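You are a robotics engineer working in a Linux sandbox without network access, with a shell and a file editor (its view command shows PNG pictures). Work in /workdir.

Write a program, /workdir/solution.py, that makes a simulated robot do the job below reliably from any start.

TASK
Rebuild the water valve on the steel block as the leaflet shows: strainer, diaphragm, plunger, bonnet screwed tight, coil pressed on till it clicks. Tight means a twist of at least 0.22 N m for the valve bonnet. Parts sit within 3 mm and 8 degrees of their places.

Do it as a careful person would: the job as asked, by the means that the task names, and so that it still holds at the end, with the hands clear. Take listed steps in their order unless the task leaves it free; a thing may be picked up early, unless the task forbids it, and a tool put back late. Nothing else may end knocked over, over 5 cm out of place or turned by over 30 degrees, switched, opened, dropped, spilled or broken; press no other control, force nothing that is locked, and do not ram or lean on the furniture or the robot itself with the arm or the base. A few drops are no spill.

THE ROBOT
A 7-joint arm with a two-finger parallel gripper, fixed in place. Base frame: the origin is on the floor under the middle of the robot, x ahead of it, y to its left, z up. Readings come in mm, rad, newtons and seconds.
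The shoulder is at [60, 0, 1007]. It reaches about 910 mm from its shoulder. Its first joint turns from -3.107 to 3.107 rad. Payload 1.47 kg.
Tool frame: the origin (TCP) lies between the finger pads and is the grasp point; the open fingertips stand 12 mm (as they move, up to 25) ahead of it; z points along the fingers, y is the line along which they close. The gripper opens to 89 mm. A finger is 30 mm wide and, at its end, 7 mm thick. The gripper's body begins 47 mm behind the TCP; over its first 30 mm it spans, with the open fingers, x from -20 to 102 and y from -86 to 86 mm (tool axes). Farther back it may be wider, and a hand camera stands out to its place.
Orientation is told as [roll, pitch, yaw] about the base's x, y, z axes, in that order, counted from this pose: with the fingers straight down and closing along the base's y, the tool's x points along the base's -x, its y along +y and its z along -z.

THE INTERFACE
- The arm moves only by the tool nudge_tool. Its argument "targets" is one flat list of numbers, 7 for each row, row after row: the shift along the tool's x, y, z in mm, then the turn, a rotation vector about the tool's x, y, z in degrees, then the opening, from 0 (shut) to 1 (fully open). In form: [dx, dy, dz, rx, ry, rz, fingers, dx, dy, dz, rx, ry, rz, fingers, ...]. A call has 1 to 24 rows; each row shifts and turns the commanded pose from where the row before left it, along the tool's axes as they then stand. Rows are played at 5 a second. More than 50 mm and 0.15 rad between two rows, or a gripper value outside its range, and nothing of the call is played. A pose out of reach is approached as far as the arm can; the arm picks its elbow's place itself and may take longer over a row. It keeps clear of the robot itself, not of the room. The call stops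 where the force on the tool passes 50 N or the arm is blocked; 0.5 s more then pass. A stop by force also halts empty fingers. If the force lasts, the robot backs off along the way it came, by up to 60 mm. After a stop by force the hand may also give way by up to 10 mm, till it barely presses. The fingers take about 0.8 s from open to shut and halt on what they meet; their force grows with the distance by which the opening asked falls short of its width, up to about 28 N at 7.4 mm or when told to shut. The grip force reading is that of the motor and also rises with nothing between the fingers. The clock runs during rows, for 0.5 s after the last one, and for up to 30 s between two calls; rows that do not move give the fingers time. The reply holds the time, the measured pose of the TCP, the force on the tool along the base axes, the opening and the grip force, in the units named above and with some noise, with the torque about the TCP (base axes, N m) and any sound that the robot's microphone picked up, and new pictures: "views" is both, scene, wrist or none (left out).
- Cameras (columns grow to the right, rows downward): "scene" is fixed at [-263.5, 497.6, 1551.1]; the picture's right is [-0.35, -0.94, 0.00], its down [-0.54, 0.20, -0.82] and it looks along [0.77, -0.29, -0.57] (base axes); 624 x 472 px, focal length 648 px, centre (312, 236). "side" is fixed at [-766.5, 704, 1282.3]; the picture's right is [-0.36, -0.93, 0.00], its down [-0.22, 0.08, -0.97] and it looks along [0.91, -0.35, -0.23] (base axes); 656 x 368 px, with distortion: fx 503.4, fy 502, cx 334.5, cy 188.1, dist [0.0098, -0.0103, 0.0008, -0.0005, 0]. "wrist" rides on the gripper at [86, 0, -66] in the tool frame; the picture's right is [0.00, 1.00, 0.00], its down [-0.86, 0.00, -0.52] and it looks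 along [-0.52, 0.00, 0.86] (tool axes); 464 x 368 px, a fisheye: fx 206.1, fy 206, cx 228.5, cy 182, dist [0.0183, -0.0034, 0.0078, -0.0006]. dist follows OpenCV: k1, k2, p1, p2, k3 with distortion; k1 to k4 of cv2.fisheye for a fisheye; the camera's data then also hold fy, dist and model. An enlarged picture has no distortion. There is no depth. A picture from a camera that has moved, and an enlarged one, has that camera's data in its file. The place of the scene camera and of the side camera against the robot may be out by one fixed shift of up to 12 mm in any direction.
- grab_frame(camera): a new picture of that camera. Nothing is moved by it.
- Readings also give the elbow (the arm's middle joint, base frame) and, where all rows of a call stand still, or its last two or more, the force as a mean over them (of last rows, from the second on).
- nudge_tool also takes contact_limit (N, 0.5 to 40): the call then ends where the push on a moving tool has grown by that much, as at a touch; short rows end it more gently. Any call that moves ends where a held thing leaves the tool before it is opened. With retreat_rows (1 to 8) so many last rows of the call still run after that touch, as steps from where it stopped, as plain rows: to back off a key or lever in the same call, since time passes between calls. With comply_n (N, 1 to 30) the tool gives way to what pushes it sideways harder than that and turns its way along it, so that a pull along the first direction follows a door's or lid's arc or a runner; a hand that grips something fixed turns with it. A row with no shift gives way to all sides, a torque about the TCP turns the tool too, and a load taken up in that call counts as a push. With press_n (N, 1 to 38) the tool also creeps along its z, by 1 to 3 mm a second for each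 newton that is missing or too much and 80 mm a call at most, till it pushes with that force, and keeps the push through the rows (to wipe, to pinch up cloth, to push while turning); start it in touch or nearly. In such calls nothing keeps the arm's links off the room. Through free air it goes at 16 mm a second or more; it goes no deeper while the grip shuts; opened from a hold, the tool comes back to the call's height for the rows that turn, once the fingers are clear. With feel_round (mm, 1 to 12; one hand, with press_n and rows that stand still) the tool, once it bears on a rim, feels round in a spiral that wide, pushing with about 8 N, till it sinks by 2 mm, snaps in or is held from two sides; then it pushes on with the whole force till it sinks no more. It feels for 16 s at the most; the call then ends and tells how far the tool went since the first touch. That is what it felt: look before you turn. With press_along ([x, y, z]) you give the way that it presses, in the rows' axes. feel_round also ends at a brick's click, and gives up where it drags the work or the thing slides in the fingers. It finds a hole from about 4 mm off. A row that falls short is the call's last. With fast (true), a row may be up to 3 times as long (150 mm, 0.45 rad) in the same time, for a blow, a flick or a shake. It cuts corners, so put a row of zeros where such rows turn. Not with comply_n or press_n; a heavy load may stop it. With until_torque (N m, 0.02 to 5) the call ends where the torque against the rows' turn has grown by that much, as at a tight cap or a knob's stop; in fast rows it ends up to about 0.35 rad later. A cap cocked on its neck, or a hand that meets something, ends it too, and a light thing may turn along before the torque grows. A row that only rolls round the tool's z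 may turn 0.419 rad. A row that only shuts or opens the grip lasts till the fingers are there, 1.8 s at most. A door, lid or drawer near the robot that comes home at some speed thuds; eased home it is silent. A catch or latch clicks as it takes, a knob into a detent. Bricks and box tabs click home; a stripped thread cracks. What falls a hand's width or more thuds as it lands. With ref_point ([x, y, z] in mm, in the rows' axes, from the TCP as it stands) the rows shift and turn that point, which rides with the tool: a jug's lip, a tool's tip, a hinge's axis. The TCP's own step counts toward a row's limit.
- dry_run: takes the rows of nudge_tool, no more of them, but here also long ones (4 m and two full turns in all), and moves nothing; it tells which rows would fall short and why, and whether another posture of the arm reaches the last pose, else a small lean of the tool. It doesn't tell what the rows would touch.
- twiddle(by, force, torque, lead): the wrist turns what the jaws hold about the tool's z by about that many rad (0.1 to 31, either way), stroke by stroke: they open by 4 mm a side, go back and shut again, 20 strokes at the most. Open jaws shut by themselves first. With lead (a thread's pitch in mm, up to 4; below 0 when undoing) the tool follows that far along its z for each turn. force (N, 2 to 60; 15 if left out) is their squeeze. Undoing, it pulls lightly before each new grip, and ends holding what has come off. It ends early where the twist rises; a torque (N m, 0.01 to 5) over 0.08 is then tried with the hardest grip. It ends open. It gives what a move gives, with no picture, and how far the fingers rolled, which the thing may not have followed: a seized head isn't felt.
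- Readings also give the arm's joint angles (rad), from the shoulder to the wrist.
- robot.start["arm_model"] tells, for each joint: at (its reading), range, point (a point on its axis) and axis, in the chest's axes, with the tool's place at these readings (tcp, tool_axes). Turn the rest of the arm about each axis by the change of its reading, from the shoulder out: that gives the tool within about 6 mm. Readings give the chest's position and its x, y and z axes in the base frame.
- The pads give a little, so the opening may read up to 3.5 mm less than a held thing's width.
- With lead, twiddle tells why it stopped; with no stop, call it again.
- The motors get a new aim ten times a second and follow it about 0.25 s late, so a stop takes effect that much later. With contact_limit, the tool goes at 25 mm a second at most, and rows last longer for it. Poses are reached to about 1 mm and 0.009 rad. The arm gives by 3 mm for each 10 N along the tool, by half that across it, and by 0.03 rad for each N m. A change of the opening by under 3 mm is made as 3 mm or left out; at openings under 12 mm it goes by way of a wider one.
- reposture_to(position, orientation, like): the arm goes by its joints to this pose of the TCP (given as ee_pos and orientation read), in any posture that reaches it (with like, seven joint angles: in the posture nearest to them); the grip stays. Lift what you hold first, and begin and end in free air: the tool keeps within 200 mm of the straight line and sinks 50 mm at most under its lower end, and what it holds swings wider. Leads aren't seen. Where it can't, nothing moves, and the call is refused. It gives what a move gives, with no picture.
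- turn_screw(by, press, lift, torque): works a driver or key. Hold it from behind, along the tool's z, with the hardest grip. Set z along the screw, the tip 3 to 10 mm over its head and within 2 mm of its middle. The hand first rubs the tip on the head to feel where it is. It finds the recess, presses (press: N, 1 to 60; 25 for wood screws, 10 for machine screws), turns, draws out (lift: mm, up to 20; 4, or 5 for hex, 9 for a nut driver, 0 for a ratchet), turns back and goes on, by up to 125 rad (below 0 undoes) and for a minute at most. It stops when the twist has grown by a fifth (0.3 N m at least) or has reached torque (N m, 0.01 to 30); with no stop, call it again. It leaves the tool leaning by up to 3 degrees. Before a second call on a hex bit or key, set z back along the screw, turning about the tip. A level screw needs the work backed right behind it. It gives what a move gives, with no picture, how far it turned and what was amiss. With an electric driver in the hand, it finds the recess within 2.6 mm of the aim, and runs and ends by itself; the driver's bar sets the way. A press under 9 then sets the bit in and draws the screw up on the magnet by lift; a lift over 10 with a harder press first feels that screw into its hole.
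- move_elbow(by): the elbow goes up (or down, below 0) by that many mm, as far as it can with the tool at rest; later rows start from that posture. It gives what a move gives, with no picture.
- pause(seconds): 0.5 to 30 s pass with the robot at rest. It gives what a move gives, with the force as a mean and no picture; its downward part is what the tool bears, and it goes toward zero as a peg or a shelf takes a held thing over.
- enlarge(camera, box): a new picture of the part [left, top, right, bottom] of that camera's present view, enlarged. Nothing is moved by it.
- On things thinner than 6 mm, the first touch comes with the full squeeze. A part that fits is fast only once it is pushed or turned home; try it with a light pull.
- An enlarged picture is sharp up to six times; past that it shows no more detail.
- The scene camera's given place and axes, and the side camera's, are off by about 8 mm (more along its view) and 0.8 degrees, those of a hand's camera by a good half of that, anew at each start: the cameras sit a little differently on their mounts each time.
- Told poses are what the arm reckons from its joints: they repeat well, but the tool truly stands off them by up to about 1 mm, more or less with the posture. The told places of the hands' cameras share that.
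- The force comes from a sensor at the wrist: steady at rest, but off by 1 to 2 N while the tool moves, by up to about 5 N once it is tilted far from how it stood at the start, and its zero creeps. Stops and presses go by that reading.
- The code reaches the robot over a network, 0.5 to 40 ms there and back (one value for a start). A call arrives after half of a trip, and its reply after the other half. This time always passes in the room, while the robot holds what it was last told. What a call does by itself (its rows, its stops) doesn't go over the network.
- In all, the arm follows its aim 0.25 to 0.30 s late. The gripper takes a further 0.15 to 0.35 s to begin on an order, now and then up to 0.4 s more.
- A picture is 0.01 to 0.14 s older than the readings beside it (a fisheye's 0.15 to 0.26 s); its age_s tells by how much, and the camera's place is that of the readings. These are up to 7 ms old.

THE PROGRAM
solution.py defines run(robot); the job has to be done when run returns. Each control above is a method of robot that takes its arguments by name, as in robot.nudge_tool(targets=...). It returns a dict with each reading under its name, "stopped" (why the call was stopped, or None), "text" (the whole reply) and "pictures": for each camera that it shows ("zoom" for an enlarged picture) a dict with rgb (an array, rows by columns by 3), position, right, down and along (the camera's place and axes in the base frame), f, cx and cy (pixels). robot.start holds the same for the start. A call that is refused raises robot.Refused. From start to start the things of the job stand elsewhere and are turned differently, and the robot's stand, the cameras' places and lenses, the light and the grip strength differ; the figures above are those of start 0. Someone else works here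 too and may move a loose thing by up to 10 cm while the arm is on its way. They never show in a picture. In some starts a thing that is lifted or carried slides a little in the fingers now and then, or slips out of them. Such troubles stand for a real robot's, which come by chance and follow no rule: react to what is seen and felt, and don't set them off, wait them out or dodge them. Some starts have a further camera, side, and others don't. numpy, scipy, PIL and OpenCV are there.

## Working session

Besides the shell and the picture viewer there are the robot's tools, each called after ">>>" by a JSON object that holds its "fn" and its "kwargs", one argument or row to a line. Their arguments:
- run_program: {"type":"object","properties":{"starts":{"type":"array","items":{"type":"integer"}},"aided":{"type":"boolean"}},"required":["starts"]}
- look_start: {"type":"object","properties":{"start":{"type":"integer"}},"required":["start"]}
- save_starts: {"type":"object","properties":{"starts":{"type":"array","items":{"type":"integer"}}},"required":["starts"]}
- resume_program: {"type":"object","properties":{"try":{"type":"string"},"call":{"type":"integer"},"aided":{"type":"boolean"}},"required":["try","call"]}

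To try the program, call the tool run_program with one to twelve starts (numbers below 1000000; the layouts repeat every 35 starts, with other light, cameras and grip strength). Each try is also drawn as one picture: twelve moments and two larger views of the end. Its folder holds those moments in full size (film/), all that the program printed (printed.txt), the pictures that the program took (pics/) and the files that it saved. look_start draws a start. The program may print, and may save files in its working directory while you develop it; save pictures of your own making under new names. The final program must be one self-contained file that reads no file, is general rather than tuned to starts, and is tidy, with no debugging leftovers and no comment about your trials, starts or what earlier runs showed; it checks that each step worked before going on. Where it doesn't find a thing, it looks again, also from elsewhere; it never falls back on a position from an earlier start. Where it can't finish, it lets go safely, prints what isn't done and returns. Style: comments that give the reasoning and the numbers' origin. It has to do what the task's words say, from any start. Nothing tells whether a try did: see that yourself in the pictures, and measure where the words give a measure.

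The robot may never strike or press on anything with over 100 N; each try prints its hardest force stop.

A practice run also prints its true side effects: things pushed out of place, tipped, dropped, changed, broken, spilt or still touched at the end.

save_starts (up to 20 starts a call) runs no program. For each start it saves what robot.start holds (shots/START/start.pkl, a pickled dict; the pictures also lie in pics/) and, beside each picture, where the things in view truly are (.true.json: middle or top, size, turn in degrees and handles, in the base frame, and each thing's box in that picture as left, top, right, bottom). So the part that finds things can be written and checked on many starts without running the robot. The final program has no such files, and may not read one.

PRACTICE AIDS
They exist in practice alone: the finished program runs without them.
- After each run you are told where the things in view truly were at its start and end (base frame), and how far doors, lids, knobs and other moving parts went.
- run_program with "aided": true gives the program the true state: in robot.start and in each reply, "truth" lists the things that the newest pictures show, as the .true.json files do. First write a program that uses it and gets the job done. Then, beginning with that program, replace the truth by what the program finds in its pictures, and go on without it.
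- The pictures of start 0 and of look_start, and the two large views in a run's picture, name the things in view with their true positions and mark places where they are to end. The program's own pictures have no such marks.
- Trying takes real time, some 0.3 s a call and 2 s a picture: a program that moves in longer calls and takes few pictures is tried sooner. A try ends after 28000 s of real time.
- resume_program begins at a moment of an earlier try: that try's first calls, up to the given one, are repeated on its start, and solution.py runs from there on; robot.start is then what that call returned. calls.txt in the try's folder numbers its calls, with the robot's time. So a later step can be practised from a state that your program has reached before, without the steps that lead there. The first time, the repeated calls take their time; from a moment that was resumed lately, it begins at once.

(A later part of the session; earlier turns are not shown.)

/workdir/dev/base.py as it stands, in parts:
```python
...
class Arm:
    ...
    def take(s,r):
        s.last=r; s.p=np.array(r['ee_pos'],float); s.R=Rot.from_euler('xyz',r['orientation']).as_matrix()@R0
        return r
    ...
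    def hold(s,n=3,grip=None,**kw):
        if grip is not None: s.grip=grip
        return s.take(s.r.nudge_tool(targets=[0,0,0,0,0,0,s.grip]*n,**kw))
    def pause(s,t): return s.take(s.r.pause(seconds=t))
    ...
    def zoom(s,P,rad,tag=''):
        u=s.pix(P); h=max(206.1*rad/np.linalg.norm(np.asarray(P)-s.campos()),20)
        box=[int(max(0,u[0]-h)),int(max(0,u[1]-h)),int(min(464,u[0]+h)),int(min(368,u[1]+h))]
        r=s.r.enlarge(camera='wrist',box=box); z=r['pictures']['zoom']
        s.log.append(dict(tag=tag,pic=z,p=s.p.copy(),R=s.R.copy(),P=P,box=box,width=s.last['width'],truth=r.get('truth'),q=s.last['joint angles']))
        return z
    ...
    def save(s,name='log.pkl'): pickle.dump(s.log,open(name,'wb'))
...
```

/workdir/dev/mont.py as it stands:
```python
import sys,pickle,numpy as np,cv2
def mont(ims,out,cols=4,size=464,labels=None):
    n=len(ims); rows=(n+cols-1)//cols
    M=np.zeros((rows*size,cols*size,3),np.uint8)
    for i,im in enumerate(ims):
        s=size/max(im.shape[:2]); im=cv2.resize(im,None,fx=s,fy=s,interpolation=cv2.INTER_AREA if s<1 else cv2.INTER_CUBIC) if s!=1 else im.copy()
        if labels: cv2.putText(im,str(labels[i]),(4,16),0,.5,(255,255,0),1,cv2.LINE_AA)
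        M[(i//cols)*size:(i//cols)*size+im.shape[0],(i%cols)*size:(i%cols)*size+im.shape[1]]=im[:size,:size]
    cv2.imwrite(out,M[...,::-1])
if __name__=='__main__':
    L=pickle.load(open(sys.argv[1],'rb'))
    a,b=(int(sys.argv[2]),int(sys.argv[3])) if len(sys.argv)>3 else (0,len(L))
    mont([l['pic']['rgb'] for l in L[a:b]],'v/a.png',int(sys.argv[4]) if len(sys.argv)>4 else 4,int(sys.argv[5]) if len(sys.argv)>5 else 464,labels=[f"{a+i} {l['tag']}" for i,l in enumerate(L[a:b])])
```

```bash
cd /workdir; R=$(ls -d runs/* | tail -1); cat $R/printed.txt; python3 dev/mont.py $R/log.pkl 0 25 5 380
```

```text
STOP stopped in row 8: the force on the tool changed by as much as was asked; the commanded pose now lies on the row's line, as far along as the tool got
touch | t: 17.0 ; ee_pos: [560.2, 290.4, 775.3] ; orientation: [0.0, -0.002, -0.174] ; wrist_force: [0.0, 0.0, 0.7] ; ft_torque: [-0.02, 0.03, 0.0] ; width: 13.6 ; finger_force: 0.1 ; stopped in row 8: the force on the tool changed by as much as was asked; the commanded pose now lies on the row's line, as far along as the tool got
p | t: 18.5 ; ee_pos: [560.2, 290.4, 775.3] ; orientation: [0.0, -0.002, -0.174] ; wrist_force: [0.0, 0.1, 0.4] ; mean force: [0.06, 0.11, 0.48] ; ft_torque: [-0.01, 0.02, 0.0] ; width: 13.6 ; finger_force: 0.1
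   err [ 0.45  0.54 -0.1 ] [0.11 0.01 0.19]
   err [-0.75 -0.56  0.2 ] [-0.27 -0.3  -0.27]
   err [0.25 0.14 0.1 ] [0.06 0.   0.19]
grip | t: 27.7 ; ee_pos: [504.7, 191.5, 798.4] ; orientation: [-0.001, 0.0, 0.049] ; wrist_force: [0.0, 0.0, 0.1] ; mean force: [0.1, 0.0, 0.12] ; ft_torque: [0.01, 0.01, 0.0] ; width: 4.0 ; finger_force: 25.8
   err [ 0.07 -0.33 -0.5 ] [-0.07 -0.16 -0.08]
   err [-0.33  0.67  0.6 ] [-0.07 -0.16 -0.08]
   err [ 0.17 -0.23  0.6 ] [ 0.33  0.03 -0.08]
ins | t: 42.3 ; ee_pos: [718.3, 104.7, 832.3] ; orientation: [-0.003, -0.003, -0.435] ; wrist_force: [-1.0, 0.1, 3.2] ; ft_torque: [-0.02, 0.08, 0.0] ; width: 4.0 ; finger_force: 25.2
p | t: 43.4 ; ee_pos: [718.3, 104.8, 832.3] ; orientation: [-0.003, -0.003, -0.435] ; wrist_force: [-0.9, 0.0, 3.2] ; mean force: [-1.02, 0.05, 3.16] ; ft_torque: [-0.01, 0.09, 0.0] ; width: 4.0 ; finger_force: 26.3
press | t: 46.0 ; ee_pos: [718.4, 104.9, 832.2] ; orientation: [-0.003, -0.003, -0.435] ; wrist_force: [-6.4, -0.7, 11.9] ; mean force: [-5.42, -0.55, 10.28] ; ft_torque: [-0.04, 0.23, 0.0] ; width: 4.0 ; finger_force: 26.0
open | t: 48.6 ; ee_pos: [718.3, 105.0, 832.3] ; orientation: [-0.005, -0.003, -0.436] ; wrist_force: [0.1, 0.1, 0.2] ; mean force: [0.07, 0.12, 0.4] ; ft_torque: [-0.03, 0.02, 0.0] ; width: 22.0 ; finger_force: 0.0
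   err [0.94 0.36 7.8 ] [-0.15 -0.06 -0.02]
   err [-0.16  0.76 -0.2 ] [-0.15 -0.06 -0.02]
   err [-0.16 -1.04  0.  ] [0.27 0.31 0.04]
grip | t: 59.8 ; ee_pos: [443.3, 189.2, 795.5] ; orientation: [-0.002, -0.007, -0.437] ; wrist_force: [0.2, 0.0, 1.3] ; mean force: [0.09, 0.0, 0.69] ; ft_torque: [-0.01, 0.02, 0.0] ; width: 8.7 ; finger_force: 28.5
   err [0.84 0.5  8.6 ] [-0.1   0.05  0.1 ]
   err [-0.16 -0.2   0.1 ] [0.  0.  0.1]
STOP stopped in row 8: the force on the tool changed by as much as was asked; the commanded pose now lies on the row's line, as far along as the tool got
ins | t: 70.7 ; ee_pos: [662.6, 130.8, 831.7] ; orientation: [0.0, 0.0, -0.436] ; wrist_force: [0.1, -0.1, 0.6] ; ft_torque: [0.0, 0.0, 0.0] ; width: 8.7 ; finger_force: 28.0 ; stopped in row 8: the force on the tool changed by as much as was asked; the commanded pose now lies on the row's line, as far along as the tool got
p | t: 71.8 ; ee_pos: [662.5, 130.8, 831.7] ; orientation: [0.0, 0.0, -0.438] ; wrist_force: [0.1, 0.0, 0.4] ; mean force: [0.12, -0.04, 0.46] ; ft_torque: [-0.01, 0.02, -0.01] ; width: 8.7 ; finger_force: 27.7
press | t: 74.4 ; ee_pos: [663.0, 130.9, 831.5] ; orientation: [0.003, -0.004, -0.436] ; wrist_force: [-2.9, -0.1, 9.7] ; mean force: [-3.14, -0.29, 8.49] ; ft_torque: [-0.04, 0.09, -0.01] ; width: 8.7 ; finger_force: 27.4
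open | t: 76.0 ; ee_pos: [662.8, 130.9, 831.6] ; orientation: [0.003, -0.004, -0.436] ; wrist_force: [0.1, 0.0, 0.3] ; mean force: [0.08, -0.04, 0.44] ; ft_torque: [0.0, 0.01, 0.0] ; width: 30.7 ; finger_force: 0.1
   err [1.59 0.98 5.3 ] [ 0.26 -0.12 -0.02]
   err [-0.31 -0.42  0.9 ] [-0.46 -0.04  0.04]
   err [0.29 0.08 0.1 ] [ 0.26 -0.12 -0.02]
grip | t: 86.8 ; ee_pos: [399.4, 193.6, 795.7] ; orientation: [-0.005, 0.0, -0.436] ; wrist_force: [0.1, 0.0, 0.1] ; mean force: [0.06, 0.08, 0.11] ; ft_torque: [-0.02, 0.0, -0.01] ; width: 9.9 ; finger_force: 27.5
   err [ 0.94 -0.    6.6 ] [ 0.21 -0.1  -0.02]
   err [0.14 0.6  0.2 ] [ 0.21 -0.22 -0.02]
   err [-0.06 -0.2   0.7 ] [-0.44  0.01 -0.02]
ins | t: 99.4 ; ee_pos: [662.3, 130.5, 842.5] ; orientation: [0.009, 0.003, -0.436] ; wrist_force: [0.4, 0.0, 2.5] ; ft_torque: [-0.04, 0.01, -0.01] ; width: 9.9 ; finger_force: 27.8
p | t: 100.5 ; ee_pos: [662.2, 130.6, 842.4] ; orientation: [0.009, 0.003, -0.436] ; wrist_force: [0.6, 0.2, 2.7] ; mean force: [0.5, 0.14, 2.7] ; ft_torque: [-0.04, 0.0, 0.0] ; width: 9.9 ; finger_force: 28.4
press | t: 103.1 ; ee_pos: [662.6, 130.7, 840.6] ; orientation: [0.009, 0.002, -0.436] ; wrist_force: [-1.4, -0.1, 6.7] ; mean force: [-1.21, -0.13, 5.82] ; ft_torque: [-0.06, 0.07, 0.01] ; width: 9.9 ; finger_force: 28.6
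open | t: 105.1 ; ee_pos: [662.6, 130.6, 841.4] ; orientation: [0.007, 0.003, -0.436] ; wrist_force: [0.1, 0.1, 0.2] ; mean force: [0.08, -0.01, 0.84] ; ft_torque: [-0.02, 0.01, 0.0] ; width: 26.7 ; finger_force: 0.0
   err [1.  0.6 3.6] [ 0.   -0.11 -0.27]
   err [0.  0.  0.4] [-0.   -0.11  0.18]
grip | t: 115.8 ; ee_pos: [491.8, 128.8, 785.7] ; orientation: [-0.002, 0.0, -1.574] ; wrist_force: [-0.1, 0.0, 0.2] ; mean force: [0.07, 0.01, 0.2] ; ft_torque: [-0.02, 0.01, 0.0] ; width: 45.9 ; finger_force: 27.4
   err [ 0.74 -0.1   4.4 ] [ 0.14 -0.25 -0.01]
   err [-0.66  0.4   0.4 ] [-0.21  0.1  -0.01]
   err [-0.06 -0.6  -0.4 ] [ 0.06 -0.28 -0.01]
STOP stopped in row 20: the force on the tool changed by as much as was asked; the commanded pose now lies on the row's line, as far along as the tool got
ins | t: 130.6 ; ee_pos: [661.9, 130.4, 829.2] ; orientation: [-0.004, -0.003, -2.007] ; wrist_force: [0.0, 0.1, 0.4] ; ft_torque: [0.01, 0.01, 0.01] ; width: 45.9 ; finger_force: 27.5 ; stopped in row 20: the force on the tool changed by as much as was asked; the commanded pose now lies on the row's line, as far along as the tool got
p | t: 131.6 ; ee_pos: [661.9, 130.4, 829.2] ; orientation: [-0.004, -0.003, -2.007] ; wrist_force: [0.1, 0.1, 0.1] ; mean force: [0.15, 0.09, 0.24] ; ft_torque: [0.0, 0.02, 0.0] ; width: 45.9 ; finger_force: 27.9
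calls so far
```

View /workdir/v/a.png

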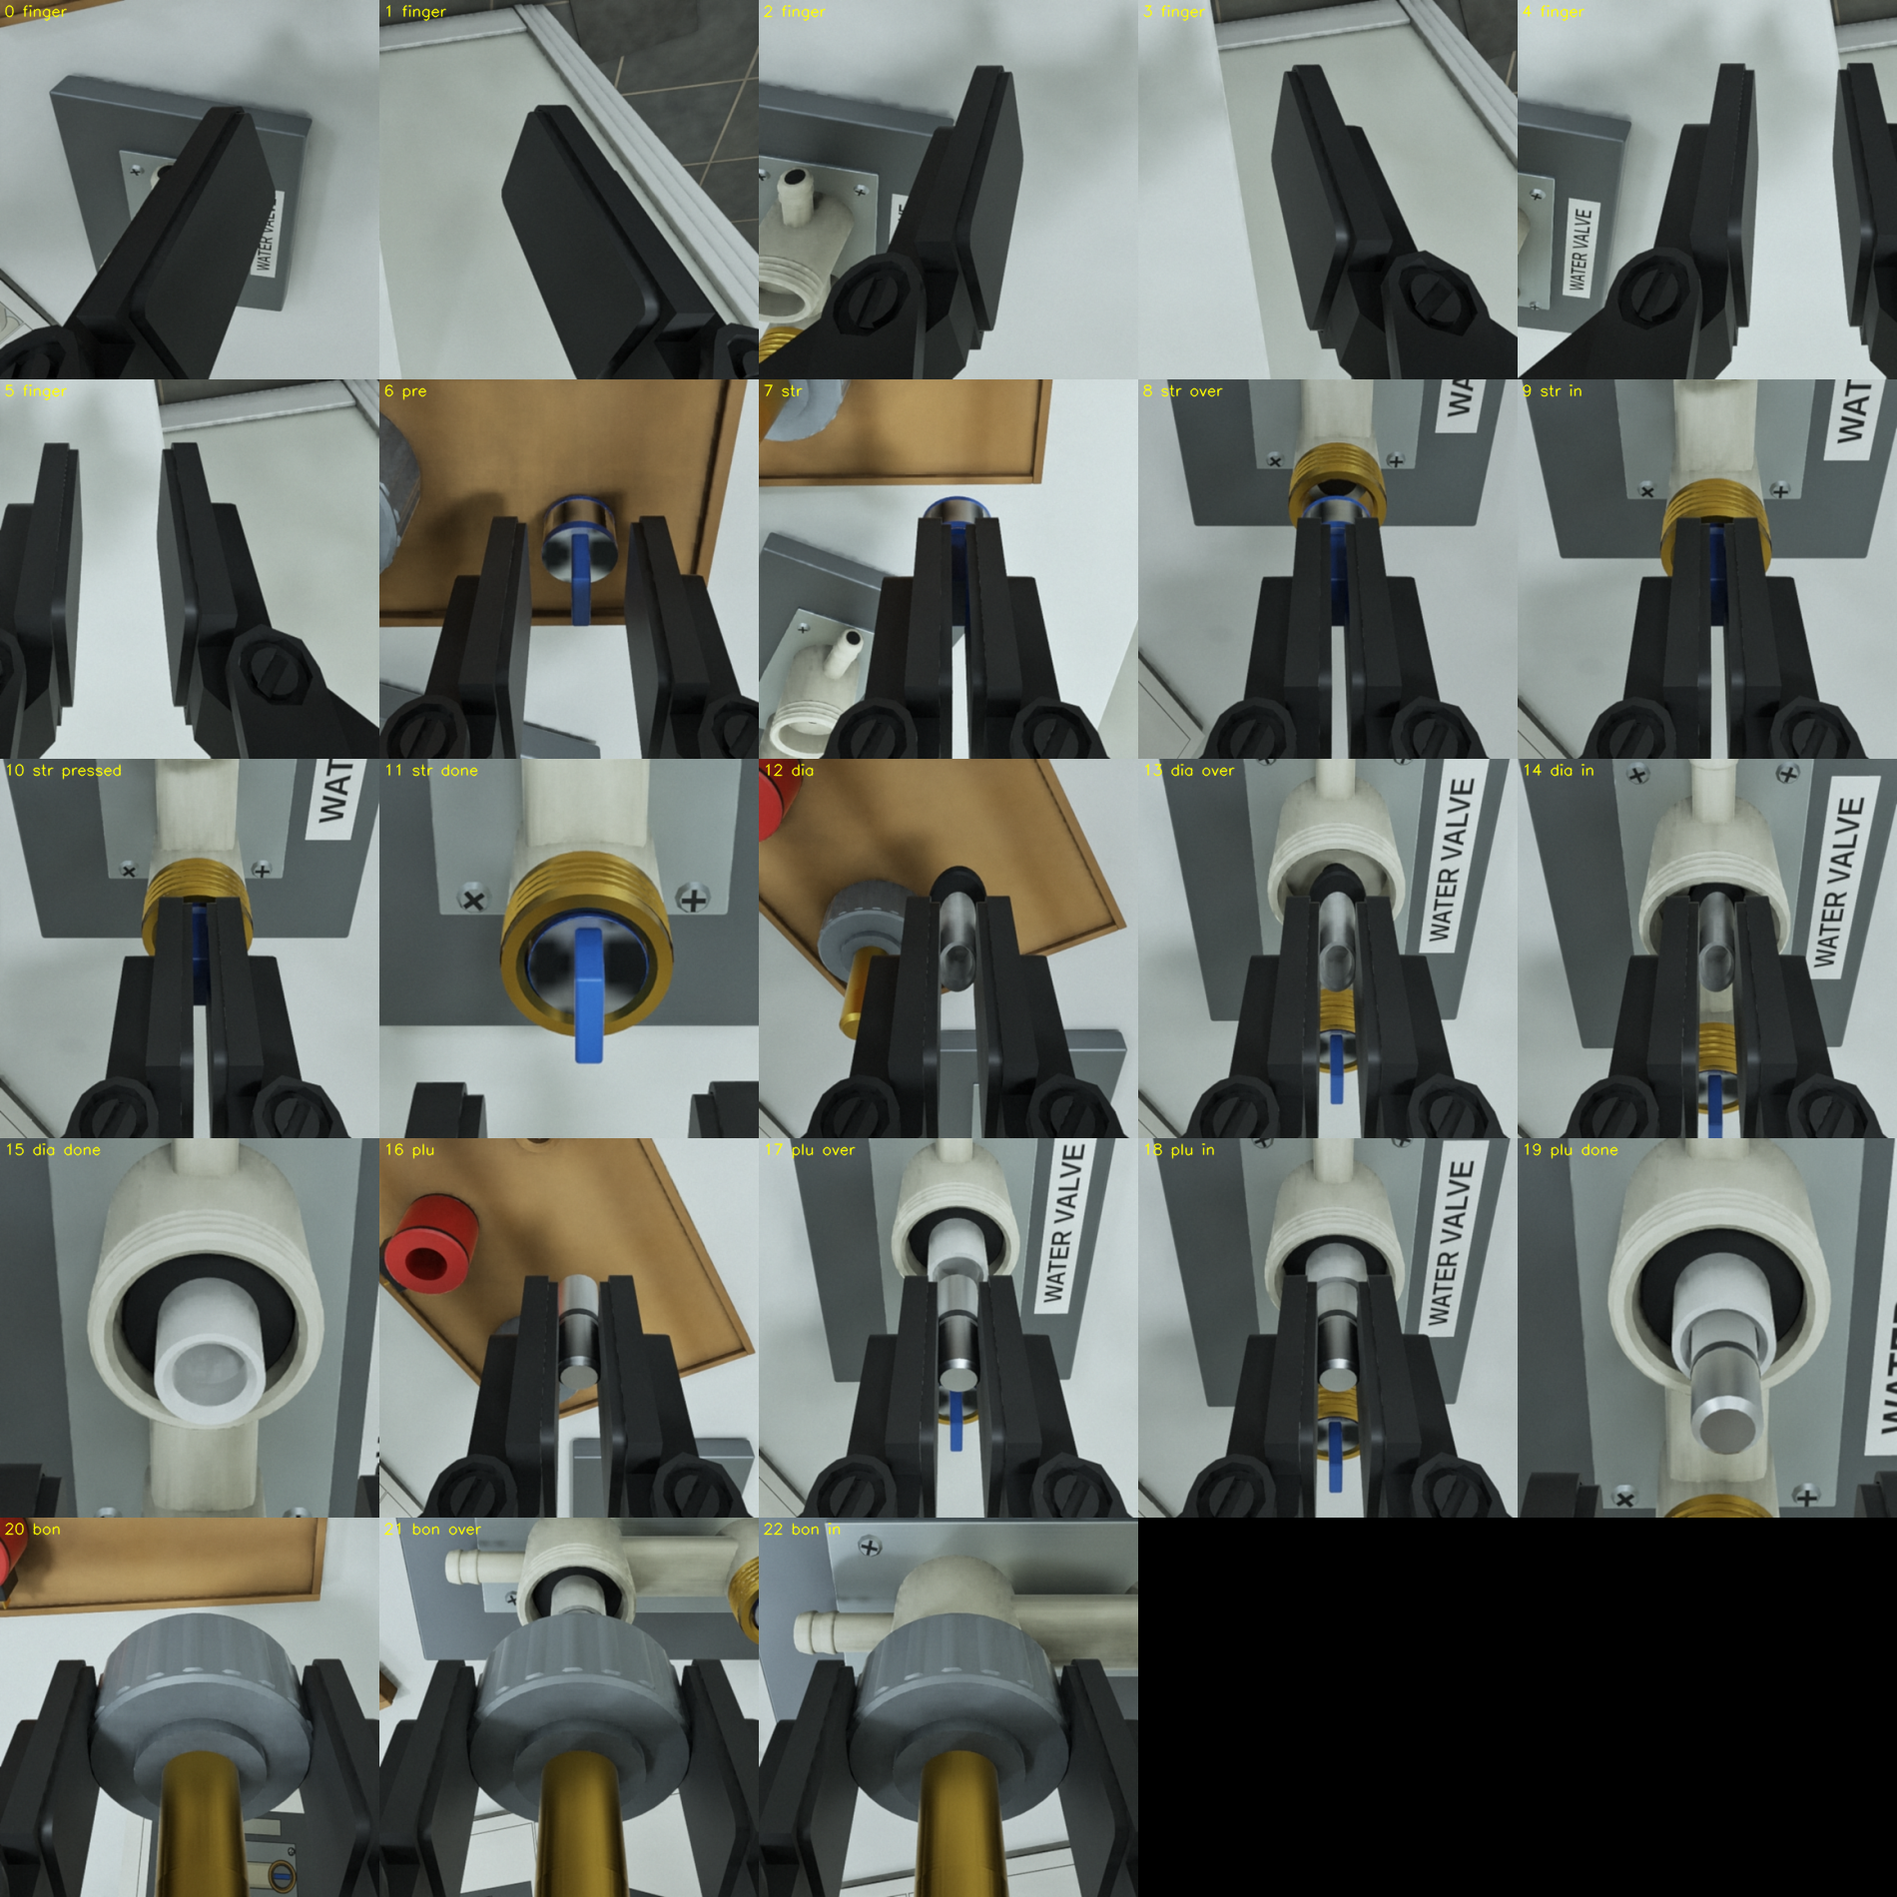

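```bash
cd /workdir; cat >> dev/base.py <<'E'
def tip(w): return np.sqrt(55**2-(w/2-8.9)**2)-30.04
def show(tag,r): print(tag,'|',' ; '.join(l for l in r['text'].split('\n') if not l.startswith(('chest','elbow'))),{k:r[k] for k in r if k not in ('stopped', 'text', 't', 'ee_pos', 'orientation', 'wrist_force', 'ft_torque', 'width', 'finger_force', 'joint angles', 'elbow', 'chest position', 'chest axes', 'truth', 'pictures','mean force')})
def tr(a,*names):
    r=a.r.grab_frame(camera='scene'); print('   truth',[(t['name'].split()[-1],t['centre'],t.get('yaw'),t.get('tilt')) for t in r.get('truth',[]) if t['name'].split()[-1] in names])
E
cat dev/base.py > solution.py; cat >> solution.py <<'E'
def run(robot):
  a=Arm(robot)
  try:
    tr(a,'bonnet','body')
    show('tw',a.take(robot.twiddle(by=3.0,lead=2,torque=0.1))); tr(a,'bonnet','body')
    for i in range(3):
        show('tw',a.take(robot.twiddle(by=6.28,lead=2,torque=0.1))); tr(a,'bonnet','body')
    a.zoom(a.p+a.R@[0,0,22],42,'')
    show('tw',a.take(robot.twiddle(by=12,lead=2,torque=0.3))); tr(a,'bonnet','body')
    a.zoom(a.p+a.R@[0,0,22],42,'')
  finally: a.save()
E
```

```text
(no output)
```

>>> {"fn": "resume_program", "kwargs": {
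  "try": "006_start19",
  "call": 130,
  "aided": true
}}

```text
start 19: the program ran to its end; ended at 251 s after 13 calls; force stops 0; side effects: none; picture: runs/007_start19/film.png
truly, at the start (base frame, mm): water valve body middle [680.0, 122.0, 778.0], turned 155.0 degrees; inlet strainer middle [505.0, 192.0, 771.0], turned -177.0 degrees; valve diaphragm middle [444.0, 188.0, 768.0], turned -177.0 degrees; valve plunger middle [400.0, 194.0, 772.0], turned 117.0 degrees; valve bonnet middle [492.0, 129.0, 786.0], turned -177.0 degrees; solenoid coil middle [407.0, 123.0, 772.0], turned -177.0 degrees; valve parts board middle [445.0, 154.0, 757.0], turned -177.0 degrees
truly, at the end (base frame, mm): water valve body middle [680.0, 122.0, 778.0], turned 155.0 degrees; inlet strainer middle [718.0, 104.0, 805.0], turned 155.0 degrees; valve diaphragm middle [662.0, 130.0, 804.0], turned -174.0 degrees; valve plunger middle [662.0, 130.0, 821.0], turned 117.0 degrees; valve bonnet middle [662.0, 130.0, 822.0], turned 106.0 degrees; solenoid coil middle [407.0, 123.0, 772.0], turned -177.0 degrees; valve parts board middle [445.0, 154.0, 757.0], turned -177.0 degrees; water valve leaflet middle [657.0, -123.0, 883.0], turned 173.0 degrees; lower dishwasher rack middle [835.0, -100.0, 541.0], turned -90.0 degrees
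   truth [('body', [680.0, 122.0, 778.0], 155.0, 0), ('bonnet', [662.0, 130.0, 829.0], 159.0, 0)]
tw | t: 141.2 ; ee_pos: [661.5, 130.9, 828.2] ; orientation: [-0.002, 0.002, 1.278] ; wrist_force: [-0.1, 0.1, 0.1] ; mean force: [-0.12, 0.11, 0.02] ; ft_torque: [-0.02, -0.01, 0.0] ; width: 67.9 ; finger_force: 0.1 ; joint angles: [0.689, 0.738, -0.625, 1.539, 0.476, 1.021, 1.801] ; fingers rolled: 3.002 ; strokes: 2 {'fingers rolled': 3.002, 'strokes': 2}
   truth [('body', [680.0, 122.0, 778.0], 155.0, 0), ('bonnet', [662.0, 130.0, 828.0], -13.0, 0)]
tw | t: 170.9 ; ee_pos: [662.0, 131.0, 825.8] ; orientation: [0.002, 0.002, 1.285] ; wrist_force: [0.1, -0.1, 0.0] ; mean force: [0.05, -0.07, 0.02] ; ft_torque: [0.0, 0.03, 0.0] ; width: 67.9 ; finger_force: 0.1 ; joint angles: [0.564, 0.695, -0.45, 1.543, 0.34, 0.984, 1.871] ; fingers rolled: 6.283 ; strokes: 3 {'fingers rolled': 6.283, 'strokes': 3}
   truth [('body', [680.0, 122.0, 778.0], 155.0, 0), ('bonnet', [662.0, 130.0, 826.0], -13.0, 0)]
tw | t: 200.3 ; ee_pos: [661.9, 130.7, 824.5] ; orientation: [0.009, -0.002, 1.29] ; wrist_force: [0.1, 0.0, 0.1] ; mean force: [0.1, -0.02, 0.07] ; ft_torque: [-0.01, 0.02, 0.0] ; width: 67.9 ; finger_force: 0.0 ; joint angles: [0.508, 0.684, -0.382, 1.539, 0.293, 0.981, 1.89] ; fingers rolled: 6.283 ; strokes: 3 {'fingers rolled': 6.283, 'strokes': 3}
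   truth [('body', [680.0, 122.0, 778.0], 155.0, 0), ('bonnet', [662.0, 130.0, 823.0], -12.0, 0)]
tw | t: 237.7 ; ee_pos: [661.9, 130.9, 822.8] ; orientation: [0.009, 0.001, 0.836] ; wrist_force: [0.0, -0.1, 0.1] ; mean force: [0.03, -0.01, -0.05] ; ft_torque: [0.0, 0.01, 0.01] ; width: 67.9 ; finger_force: 0.1 ; joint angles: [0.548, 0.696, -0.433, 1.543, 0.337, 0.983, 2.318] ; fingers rolled: 4.294 ; strokes: 5 ; stopped: the twist at the wrist rose to the torque asked for {'fingers rolled': 4.294, 'strokes': 5}
   truth [('body', [680.0, 122.0, 778.0], 155.0, 0), ('bonnet', [662.0, 130.0, 822.0], 103.0, 0)]
tw | t: 250.7 ; ee_pos: [662.2, 131.2, 822.5] ; orientation: [0.007, 0.0, 0.723] ; wrist_force: [0.1, -0.1, 0.1] ; mean force: [0.14, -0.05, 0.0] ; ft_torque: [0.01, 0.02, 0.0] ; width: 67.9 ; finger_force: 0.0 ; joint angles: [0.562, 0.702, -0.452, 1.543, 0.354, 0.983, 2.423] ; fingers rolled: 0.017 ; strokes: 2 ; stopped: the twist at the wrist rose to the torque asked for {'fingers rolled': 0.017, 'strokes': 2}
   truth [('body', [680.0, 122.0, 778.0], 155.0, 0), ('bonnet', [662.0, 130.0, 822.0], 106.0, 0)]
```

```bash
cd /workdir; cat runs/007_start19/calls.txt | tail -15; cat dev/base.py > solution.py; cat >> solution.py <<'E'
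def run(robot):
  a=Arm(robot)
  try:
    a.zoom(a.p+a.R@[0,0,22],42,'')
    def roll(deg,n,dz=0,**kw):
        return a.take(robot.nudge_tool(targets=[0,0,dz/n,0,0,deg/n,a.grip]*n+[0,0,0,0,0,0,a.grip]*2,**kw))
    def brief(t,r): print(t,r['t'],r['ee_pos'],round(np.degrees(r['orientation'][2]),1),r['wrist_force'],r['ft_torque'],r['width'],r['stopped'],[l for l in r['text'].split('\n') if 'sound' in l or 'hear' in l])
    a.grip=.7
    brief('back',roll(-150,7))
    a.hold(1,0)
    for k in range(30):
        r=roll(15,2,15/360*2.3,until_torque=.1); brief('on',r)
        if r['stopped']: break
    tr(a,'bonnet','body')
    for k in range(25):
        r=roll(2,1); brief('t',r)
        if k%4==3: tr(a,'bonnet','body')
        if abs(r['ft_torque'][2])>1.2: break
    a.hold(1,.7); tr(a,'bonnet','body')
  finally: a.save()
E
```

```text
129 132.6 s pause
130 132.6 s enlarge
131 132.7 s grab_frame
132 141.2 s twiddle
133 141.2 s grab_frame
134 170.9 s twiddle
135 171.0 s grab_frame
136 200.3 s twiddle
137 200.3 s grab_frame
138 237.7 s twiddle
139 237.8 s grab_frame
140 237.8 s enlarge
141 250.7 s twiddle
142 250.7 s grab_frame
143 250.7 s enlarge
```

>>> {"fn": "resume_program", "kwargs": {
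  "try": "007_start19",
  "call": 137,
  "aided": true
}}

```text
start 19: the program ran to its end; ended at 258 s after 50 calls; force stops 0; side effects: none; picture: runs/008_start19/film.png
truly, at the start (base frame, mm): water valve body middle [680.0, 122.0, 778.0], turned 155.0 degrees; inlet strainer middle [505.0, 192.0, 771.0], turned -177.0 degrees; valve diaphragm middle [444.0, 188.0, 768.0], turned -177.0 degrees; valve plunger middle [400.0, 194.0, 772.0], turned 117.0 degrees; valve bonnet middle [492.0, 129.0, 786.0], turned -177.0 degrees; solenoid coil middle [407.0, 123.0, 772.0], turned -177.0 degrees; valve parts board middle [445.0, 154.0, 757.0], turned -177.0 degrees
truly, at the end (base frame, mm): water valve body middle [680.0, 122.0, 778.0], turned 155.0 degrees; inlet strainer middle [719.0, 104.0, 805.0], turned 155.0 degrees; valve bonnet middle [662.0, 130.0, 822.0], turned 114.0 degrees; solenoid coil middle [407.0, 123.0, 772.0], turned -177.0 degrees; valve parts board middle [445.0, 154.0, 757.0], turned -177.0 degrees; water valve leaflet middle [657.0, -123.0, 883.0], turned 173.0 degrees; lower dishwasher rack middle [835.0, -100.0, 541.0], turned -90.0 degrees
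.04, 0.08, -0.02] 45.6 None []
   truth [('body', [680.0, 122.0, 778.0], 155.0, 0), ('bonnet', [662.0, 130.0, 822.0], 146.0, 0)]
t 232.9 [661.9, 130.6, 823.0] 19.5 [0.4, -0.5, 2.0] [0.04, 0.07, -0.03] 45.6 None []
t 234.1 [661.9, 130.6, 823.0] 17.4 [0.7, -0.4, 2.0] [-0.04, -0.05, -0.04] 45.6 None []
t 235.3 [661.9, 130.6, 823.0] 15.4 [0.7, -0.1, 2.2] [-0.02, -0.03, -0.04] 45.6 None []
t 236.5 [661.9, 130.6, 822.9] 13.3 [-0.1, 0.0, 2.7] [0.06, 0.02, -0.02] 45.6 None []
   truth [('body', [680.0, 122.0, 778.0], 155.0, 0), ('bonnet', [662.0, 130.0, 822.0], 138.0, 0)]
t 237.7 [661.9, 130.6, 822.9] 11.4 [-0.3, 0.0, 2.9] [-0.01, 0.01, 0.0] 45.6 None []
t 238.9 [661.9, 130.6, 822.9] 9.3 [0.5, -0.1, 2.8] [0.01, 0.03, 0.04] 45.6 None []
t 240.1 [661.9, 130.6, 822.9] 7.6 [-0.1, -0.1, 2.9] [-0.02, 0.05, 0.01] 45.6 None []
t 241.3 [661.8, 130.6, 822.9] 5.1 [0.4, 0.0, 2.7] [0.05, 0.09, -0.03] 45.6 None []
   truth [('body', [680.0, 122.0, 778.0], 155.0, 0), ('bonnet', [662.0, 130.0, 822.0], 130.0, 0)]
t 242.5 [661.8, 130.6, 822.9] 3.2 [-0.1, 0.0, 2.9] [0.07, -0.01, -0.02] 45.6 None []
t 243.7 [661.8, 130.5, 822.9] 1.6 [0.1, 0.0, 3.0] [-0.02, 0.05, 0.01] 45.6 None []
t 244.8 [661.8, 130.5, 822.8] -0.5 [-0.6, 0.1, 3.2] [0.08, 0.09, -0.02] 45.6 None []
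t 246.0 [661.8, 130.5, 822.8] -2.5 [-0.1, 0.2, 2.8] [0.04, -0.02, 0.03] 45.6 None []
   truth [('body', [680.0, 122.0, 778.0], 155.0, 0), ('bonnet', [662.0, 130.0, 822.0], 122.0, 0)]
t 247.2 [661.8, 130.5, 822.8] -4.5 [-0.5, 0.3, 2.9] [0.05, 0.05, 0.0] 45.6 None []
t 248.4 [661.8, 130.5, 822.8] -6.7 [-0.7, -0.1, 3.2] [0.0, 0.01, 0.03] 45.6 None []
t 249.6 [661.8, 130.5, 822.7] -8.7 [0.3, 0.4, 2.9] [0.14, -0.03, 0.02] 45.6 None []
t 250.8 [661.8, 130.5, 822.7] -10.5 [0.5, 0.8, 0.6] [-0.09, -0.02, 0.04] 45.6 None []
   truth [('body', [680.0, 122.0, 778.0], 155.0, 0), ('bonnet', [662.0, 130.0, 822.0], 115.0, 0)]
t 252.0 [661.7, 130.5, 822.6] -12.7 [0.1, 0.0, 0.5] [0.14, 0.01, 0.0] 45.6 None []
t 253.2 [661.7, 130.6, 822.6] -14.7 [-0.7, -0.3, 0.6] [0.14, 0.03, -0.04] 45.6 None []
t 254.4 [661.6, 130.6, 822.6] -16.4 [-0.2, 0.0, 0.3] [0.02, 0.04, 0.16] 45.3 None []
t 255.6 [661.5, 130.6, 822.6] -19.0 [-0.7, 1.6, 5.3] [-0.14, -0.07, -0.22] 45.0 None []
   truth [('body', [680.0, 122.0, 778.0], 155.0, 0), ('bonnet', [662.0, 130.0, 822.0], 114.0, 0)]
t 256.8 [661.5, 130.5, 822.6] -19.1 [-0.6, 0.0, 0.1] [0.19, 0.03, -0.18] 45.0 None []
   truth [('body', [680.0, 122.0, 778.0], 155.0, 0), ('bonnet', [662.0, 130.0, 822.0], 114.0, 0)]
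```

```bash
cd /workdir; R=$(ls -d runs/* | tail -1); cat $R/printed.txt
```

```text
back 202.7 [662.3, 130.9, 824.0] -135.9 [0.0, -0.2, 0.0] [0.01, 0.0, 0.0] 62.0 None []
on 206.0 [662.3, 130.8, 824.1] -151.0 [-0.2, -0.1, 0.2] [-0.01, 0.09, 0.0] 45.9 None []
on 207.8 [662.4, 130.7, 824.0] -165.9 [-0.4, -0.1, 0.2] [-0.12, 0.04, 0.02] 45.9 None []
on 209.2 [662.4, 130.6, 823.9] 179.0 [-0.8, -0.2, 0.1] [0.07, -0.04, -0.03] 45.9 None []
on 210.6 [662.0, 130.6, 823.8] 163.9 [-0.3, -0.3, 0.2] [0.18, -0.05, -0.03] 45.9 None []
on 212.8 [661.9, 130.5, 823.7] 149.1 [-0.2, -0.6, -0.1] [0.26, -0.12, -0.03] 45.9 None []
on 214.6 [661.8, 130.5, 823.7] 134.2 [1.7, 0.0, -3.6] [-0.02, 0.02, -0.01] 45.9 None []
on 215.9 [661.8, 130.5, 823.7] 119.0 [-0.9, -0.7, -2.8] [0.1, -0.16, -0.04] 45.9 None []
on 217.7 [661.7, 130.6, 823.6] 104.2 [1.7, 0.2, -4.0] [-0.01, 0.15, -0.04] 45.6 None []
on 219.5 [661.7, 130.6, 823.6] 88.9 [-1.5, -0.1, -1.8] [-0.05, 0.16, 0.01] 45.6 None []
on 221.3 [661.7, 130.7, 823.5] 74.3 [0.1, 0.4, -3.3] [-0.07, 0.04, 0.02] 45.6 None []
on 223.1 [661.7, 130.7, 823.4] 59.2 [0.6, 0.0, -3.3] [0.0, 0.12, 0.04] 45.6 None []
on 224.8 [661.7, 130.7, 823.3] 44.3 [0.1, -0.2, -3.2] [0.05, 0.13, 0.03] 45.6 None []
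on 226.2 [661.9, 130.5, 823.1] 29.2 [-1.9, -0.2, 0.1] [-0.28, -0.19, 0.04] 45.6 stopped in row 3: the torque grew by the amount asked; the commanded pose is now the measured one []
   truth [('body', [680.0, 122.0, 778.0], 155.0, 0), ('bonnet', [662.0, 130.0, 822.0], 153.0, 0)]
t 227.4 [661.9, 130.6, 823.1] 27.3 [-1.9, -0.1, 0.4] [-0.01, 0.05, 0.12] 45.6 None []
t 228.6 [661.9, 130.5, 823.1] 25.2 [-2.1, 0.4, 0.9] [-0.01, -0.04, 0.03] 45.6 None []
t 229.8 [661.9, 130.5, 823.1] 23.4 [-1.1, 0.9, 0.6] [-0.12, -0.08, 0.03] 45.6 None []
t 231.7 [661.9, 130.6, 823.0] 21.4 [-0.1, -0.6, 1.5] [0.04, 0.08, -0.02] 45.6 None []
   truth [('body', [680.0, 122.0, 778.0], 155.0, 0), ('bonnet', [662.0, 130.0, 822.0], 146.0, 0)]
t 232.9 [661.9, 130.6, 823.0] 19.5 [0.4, -0.5, 2.0] [0.04, 0.07, -0.03] 45.6 None []
t 234.1 [661.9, 130.6, 823.0] 17.4 [0.7, -0.4, 2.0] [-0.04, -0.05, -0.04] 45.6 None []
t 235.3 [661.9, 130.6, 823.0] 15.4 [0.7, -0.1, 2.2] [-0.02, -0.03, -0.04] 45.6 None []
t 236.5 [661.9, 130.6, 822.9] 13.3 [-0.1, 0.0, 2.7] [0.06, 0.02, -0.02] 45.6 None []
   truth [('body', [680.0, 122.0, 778.0], 155.0, 0), ('bonnet', [662.0, 130.0, 822.0], 138.0, 0)]
t 237.7 [661.9, 130.6, 822.9] 11.4 [-0.3, 0.0, 2.9] [-0.01, 0.01, 0.0] 45.6 None []
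t 238.9 [661.9, 130.6, 822.9] 9.3 [0.5, -0.1, 2.8] [0.01, 0.03, 0.04] 45.6 None []
t 240.1 [661.9, 130.6, 822.9] 7.6 [-0.1, -0.1, 2.9] [-0.02, 0.05, 0.01] 45.6 None []
t 241.3 [661.8, 130.6, 822.9] 5.1 [0.4, 0.0, 2.7] [0.05, 0.09, -0.03] 45.6 None []
   truth [('body', [680.0, 122.0, 778.0], 155.0, 0), ('bonnet', [662.0, 130.0, 822.0], 130.0, 0)]
t 242.5 [661.8, 130.6, 822.9] 3.2 [-0.1, 0.0, 2.9] [0.07, -0.01, -0.02] 45.6 None []
t 243.7 [661.8, 130.5, 822.9] 1.6 [0.1, 0.0, 3.0] [-0.02, 0.05, 0.01] 45.6 None []
t 244.8 [661.8, 130.5, 822.8] -0.5 [-0.6, 0.1, 3.2] [0.08, 0.09, -0.02] 45.6 None []
t 246.0 [661.8, 130.5, 822.8] -2.5 [-0.1, 0.2, 2.8] [0.04, -0.02, 0.03] 45.6 None []
   truth [('body', [680.0, 122.0, 778.0], 155.0, 0), ('bonnet', [662.0, 130.0, 822.0], 122.0, 0)]
t 247.2 [661.8, 130.5, 822.8] -4.5 [-0.5, 0.3, 2.9] [0.05, 0.05, 0.0] 45.6 None []
t 248.4 [661.8, 130.5, 822.8] -6.7 [-0.7, -0.1, 3.2] [0.0, 0.01, 0.03] 45.6 None []
t 249.6 [661.8, 130.5, 822.7] -8.7 [0.3, 0.4, 2.9] [0.14, -0.03, 0.02] 45.6 None []
t 250.8 [661.8, 130.5, 822.7] -10.5 [0.5, 0.8, 0.6] [-0.09, -0.02, 0.04] 45.6 None []
   truth [('body', [680.0, 122.0, 778.0], 155.0, 0), ('bonnet', [662.0, 130.0, 822.0], 115.0, 0)]
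t 252.0 [661.7, 130.5, 822.6] -12.7 [0.1, 0.0, 0.5] [0.14, 0.01, 0.0] 45.6 None []
t 253.2 [661.7, 130.6, 822.6] -14.7 [-0.7, -0.3, 0.6] [0.14, 0.03, -0.04] 45.6 None []
t 254.4 [661.6, 130.6, 822.6] -16.4 [-0.2, 0.0, 0.3] [0.02, 0.04, 0.16] 45.3 None []
t 255.6 [661.5, 130.6, 822.6] -19.0 [-0.7, 1.6, 5.3] [-0.14, -0.07, -0.22] 45.0 None []
   truth [('body', [680.0, 122.0, 778.0], 155.0, 0), ('bonnet', [662.0, 130.0, 822.0], 114.0, 0)]
t 256.8 [661.5, 130.5, 822.6] -19.1 [-0.6, 0.0, 0.1] [0.19, 0.03, -0.18] 45.0 None []
   truth [('body', [680.0, 122.0, 778.0], 155.0, 0), ('bonnet', [662.0, 130.0, 822.0], 114.0, 0)]
```

```bash
cd /workdir; tail -6 runs/008_start19/calls.txt; cat dev/base.py > solution.py; cat >> solution.py <<'E'
def run(robot):
  a=Arm(robot); a.grip=0
  try:
    def roll(deg,n,dz=0,**kw):
        return a.take(robot.nudge_tool(targets=[0,0,dz/n,0,0,deg/n,a.grip]*n,**kw))
    def brief(t,r):
        tz=[r['ft_torque'][2]]+[a.pause(.5)['ft_torque'][2] for i in range(3)]
        T={t['name'].split()[-1]:t.get('yaw') for t in robot.grab_frame(camera='wrist')['truth']}
        print(t,r['ee_pos'],round(np.degrees(r['orientation'][2]),1),r['wrist_force'],tz,r['width'],r['stopped'],[l for l in r['text'].split('\n') if 'sound' in l or 'hear' in l],T.get('bonnet'),T.get('body'))
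        return np.mean(tz)
    for k in range(22):
        if abs(brief('t',roll(2,1)))>1.2: break
    brief('o',a.hold(1,.7))
  finally: a.save()
E
```

```text
182 254.4 s nudge_tool
183 255.6 s nudge_tool
184 255.6 s grab_frame
185 256.8 s nudge_tool
186 257.9 s nudge_tool
187 258.0 s grab_frame
```

>>> {"fn": "resume_program", "kwargs": {
  "try": "008_start19",
  "call": 185,
  "aided": true
}}

```text
start 19: the program ran to its end; ended at 346 s after 115 calls; force stops 0; side effects: none; picture: runs/009_start19/film.png
truly, at the start (base frame, mm): water valve body middle [680.0, 122.0, 778.0], turned 155.0 degrees; inlet strainer middle [505.0, 192.0, 771.0], turned -177.0 degrees; valve diaphragm middle [444.0, 188.0, 768.0], turned -177.0 degrees; valve plunger middle [400.0, 194.0, 772.0], turned 117.0 degrees; valve bonnet middle [492.0, 129.0, 786.0], turned -177.0 degrees; solenoid coil middle [407.0, 123.0, 772.0], turned -177.0 degrees; valve parts board middle [445.0, 154.0, 757.0], turned -177.0 degrees
truly, at the end (base frame, mm): water valve body middle [680.0, 122.0, 778.0], turned 155.0 degrees; inlet strainer middle [719.0, 104.0, 805.0], turned 155.0 degrees; valve bonnet middle [662.0, 130.0, 822.0], turned 116.0 degrees; solenoid coil middle [407.0, 123.0, 772.0], turned -177.0 degrees; valve parts board middle [445.0, 154.0, 757.0], turned -177.0 degrees; water valve leaflet middle [657.0, -123.0, 883.0], turned 173.0 degrees; lower dishwasher rack middle [835.0, -100.0, 541.0], turned -90.0 degrees
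t [661.7, 130.7, 822.6] -19.1 [-0.4, 0.0, 0.2] [-0.11, -0.06, -0.06, -0.09] 45.0 None [] 114.0 155.0
t [661.7, 130.7, 822.6] -19.1 [-0.4, -0.1, 0.6] [-0.13, -0.06, -0.04, -0.07] 45.0 None [] 114.0 155.0
t [661.8, 130.7, 822.5] -18.9 [0.2, -0.5, -0.1] [-0.06, 0.1, 0.1, -0.04] 45.0 None [] 115.0 155.0
t [661.8, 130.7, 822.5] -18.9 [-1.0, 0.4, 1.3] [-0.04, -0.1, 0.09, -0.08] 45.0 None [] 115.0 155.0
t [661.8, 130.7, 822.5] -18.9 [0.7, -0.6, 0.0] [-0.07, 0.1, -0.04, -0.02] 44.3 None [] 115.0 155.0
t [661.8, 130.7, 822.5] -18.9 [0.8, -0.2, 0.0] [0.17, 0.0, 0.11, 0.07] 44.3 None [] 115.0 155.0
t [661.8, 130.7, 822.5] -18.9 [0.1, -0.3, 0.0] [-0.06, 0.04, 0.14, -0.01] 44.3 None [] 115.0 155.0
t [661.8, 130.7, 822.5] -18.9 [-0.2, 0.5, 1.1] [0.1, 0.11, -0.12, -0.09] 44.3 None [] 115.0 155.0
t [661.8, 130.7, 822.5] -18.9 [0.6, -0.4, 0.1] [-0.04, 0.07, 0.02, -0.09] 44.3 None [] 115.0 155.0
t [661.8, 130.7, 822.5] -18.9 [0.2, -0.5, 0.0] [-0.02, 0.11, -0.06, -0.06] 44.3 None [] 115.0 155.0
t [661.8, 130.7, 822.4] -18.9 [0.8, 0.1, 0.0] [0.07, 0.05, 0.18, 0.13] 44.3 None [] 115.0 155.0
t [661.8, 130.7, 822.5] -18.9 [-0.7, -0.1, 1.0] [-0.18, -0.16, 0.04, 0.25] 44.3 None [] 115.0 155.0
t [661.8, 130.7, 822.5] -18.9 [-0.1, 0.1, 0.1] [-0.17, 0.22, -0.2, 0.1] 44.3 None [] 115.0 155.0
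t [661.8, 130.7, 822.5] -18.9 [0.5, -0.3, -0.1] [-0.04, 0.11, 0.01, 0.17] 44.3 None [] 115.0 155.0
t [661.8, 130.7, 822.5] -18.9 [0.5, -0.2, 0.0] [0.14, 0.16, -0.26, 0.12] 44.3 None [] 115.0 155.0
t [661.8, 130.7, 822.5] -18.9 [-0.4, -0.1, 0.0] [0.16, 0.01, -0.04, -0.05] 44.3 None [] 115.0 155.0
t [661.8, 130.7, 822.5] -18.9 [0.3, -0.4, 0.0] [0.1, 0.05, -0.06, 0.02] 44.3 None [] 115.0 155.0
t [661.7, 130.6, 822.5] -19.0 [-0.4, -0.3, 0.1] [-0.2, 0.11, -0.18, -0.12] 44.3 None [] 115.0 155.0
t [661.7, 130.7, 822.5] -18.9 [0.1, -0.5, 0.1] [0.08, 0.22, 0.09, 0.16] 44.3 None [] 115.0 155.0
t [661.7, 130.7, 822.5] -18.9 [-1.0, 0.3, 0.5] [-0.06, -0.09, -0.06, -0.11] 44.3 None [] 116.0 155.0
t [661.7, 130.7, 822.5] -18.9 [-0.5, 0.3, 0.1] [0.09, 0.15, -0.24, -0.23] 44.3 None [] 116.0 155.0
t [661.7, 130.7, 822.5] -18.9 [-0.3, -0.3, 0.0] [-0.09, -0.28, 0.07, -0.08] 44.3 None [] 116.0 155.0
o [661.7, 130.7, 822.5] -18.9 [0.2, 0.0, 0.1] [0.0, 0.0, 0.0, 0.01] 62.0 None [] 116.0 155.0
```

```bash
cd /workdir; R=$(ls -d runs/* | tail -1); cat $R/printed.txt
```

```text
t [661.7, 130.7, 822.6] -19.1 [-0.4, 0.0, 0.2] [-0.11, -0.06, -0.06, -0.09] 45.0 None [] 114.0 155.0
t [661.7, 130.7, 822.6] -19.1 [-0.4, -0.1, 0.6] [-0.13, -0.06, -0.04, -0.07] 45.0 None [] 114.0 155.0
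t [661.8, 130.7, 822.5] -18.9 [0.2, -0.5, -0.1] [-0.06, 0.1, 0.1, -0.04] 45.0 None [] 115.0 155.0
t [661.8, 130.7, 822.5] -18.9 [-1.0, 0.4, 1.3] [-0.04, -0.1, 0.09, -0.08] 45.0 None [] 115.0 155.0
t [661.8, 130.7, 822.5] -18.9 [0.7, -0.6, 0.0] [-0.07, 0.1, -0.04, -0.02] 44.3 None [] 115.0 155.0
t [661.8, 130.7, 822.5] -18.9 [0.8, -0.2, 0.0] [0.17, 0.0, 0.11, 0.07] 44.3 None [] 115.0 155.0
t [661.8, 130.7, 822.5] -18.9 [0.1, -0.3, 0.0] [-0.06, 0.04, 0.14, -0.01] 44.3 None [] 115.0 155.0
t [661.8, 130.7, 822.5] -18.9 [-0.2, 0.5, 1.1] [0.1, 0.11, -0.12, -0.09] 44.3 None [] 115.0 155.0
t [661.8, 130.7, 822.5] -18.9 [0.6, -0.4, 0.1] [-0.04, 0.07, 0.02, -0.09] 44.3 None [] 115.0 155.0
t [661.8, 130.7, 822.5] -18.9 [0.2, -0.5, 0.0] [-0.02, 0.11, -0.06, -0.06] 44.3 None [] 115.0 155.0
t [661.8, 130.7, 822.4] -18.9 [0.8, 0.1, 0.0] [0.07, 0.05, 0.18, 0.13] 44.3 None [] 115.0 155.0
t [661.8, 130.7, 822.5] -18.9 [-0.7, -0.1, 1.0] [-0.18, -0.16, 0.04, 0.25] 44.3 None [] 115.0 155.0
t [661.8, 130.7, 822.5] -18.9 [-0.1, 0.1, 0.1] [-0.17, 0.22, -0.2, 0.1] 44.3 None [] 115.0 155.0
t [661.8, 130.7, 822.5] -18.9 [0.5, -0.3, -0.1] [-0.04, 0.11, 0.01, 0.17] 44.3 None [] 115.0 155.0
t [661.8, 130.7, 822.5] -18.9 [0.5, -0.2, 0.0] [0.14, 0.16, -0.26, 0.12] 44.3 None [] 115.0 155.0
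t [661.8, 130.7, 822.5] -18.9 [-0.4, -0.1, 0.0] [0.16, 0.01, -0.04, -0.05] 44.3 None [] 115.0 155.0
t [661.8, 130.7, 822.5] -18.9 [0.3, -0.4, 0.0] [0.1, 0.05, -0.06, 0.02] 44.3 None [] 115.0 155.0
t [661.7, 130.6, 822.5] -19.0 [-0.4, -0.3, 0.1] [-0.2, 0.11, -0.18, -0.12] 44.3 None [] 115.0 155.0
t [661.7, 130.7, 822.5] -18.9 [0.1, -0.5, 0.1] [0.08, 0.22, 0.09, 0.16] 44.3 None [] 115.0 155.0
t [661.7, 130.7, 822.5] -18.9 [-1.0, 0.3, 0.5] [-0.06, -0.09, -0.06, -0.11] 44.3 None [] 116.0 155.0
t [661.7, 130.7, 822.5] -18.9 [-0.5, 0.3, 0.1] [0.09, 0.15, -0.24, -0.23] 44.3 None [] 116.0 155.0
t [661.7, 130.7, 822.5] -18.9 [-0.3, -0.3, 0.0] [-0.09, -0.28, 0.07, -0.08] 44.3 None [] 116.0 155.0
o [661.7, 130.7, 822.5] -18.9 [0.2, 0.0, 0.1] [0.0, 0.0, 0.0, 0.01] 62.0 None [] 116.0 155.0
```

```bash
cd /workdir; cat dev/base.py > solution.py; cat >> solution.py <<'E'
def run(robot):
  a=Arm(robot); a.grip=.7
  try:
    def roll(deg,n,dz=0,**kw):
        return a.take(robot.nudge_tool(targets=[0,0,dz/n,0,0,deg/n,a.grip]*n,**kw))
    def brief(t,r):
        tz=[r['ft_torque'][2]]+[a.pause(.5)['ft_torque'][2] for i in range(2)]
        T={t['name'].split()[-1]:t.get('yaw') for t in robot.grab_frame(camera='wrist')['truth']}
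        print(t,r['ee_pos'],round(np.degrees(r['orientation'][2]),1),r['joint angles'][6],r['wrist_force'],tz,r['width'],r['finger_force'],r['stopped'],[l for l in r['text'].split('\n') if 'sound' in l or 'hear' in l],T.get('bonnet'),T.get('body'))
        return np.mean(tz)
    brief('b',roll(-150,7)); a.hold(1,42/88.7); brief('g',roll(150,8,1.0)); a.hold(1,.7)
    brief('b',roll(-150,7)); a.hold(1,42/88.7); brief('g',roll(75,4,.5))
    for k in range(26):
        if abs(brief('t',roll(3,1)))>1.3: break
    brief('o',a.hold(1,.7))
  finally: a.save()
E
```

```text
(no output)
```

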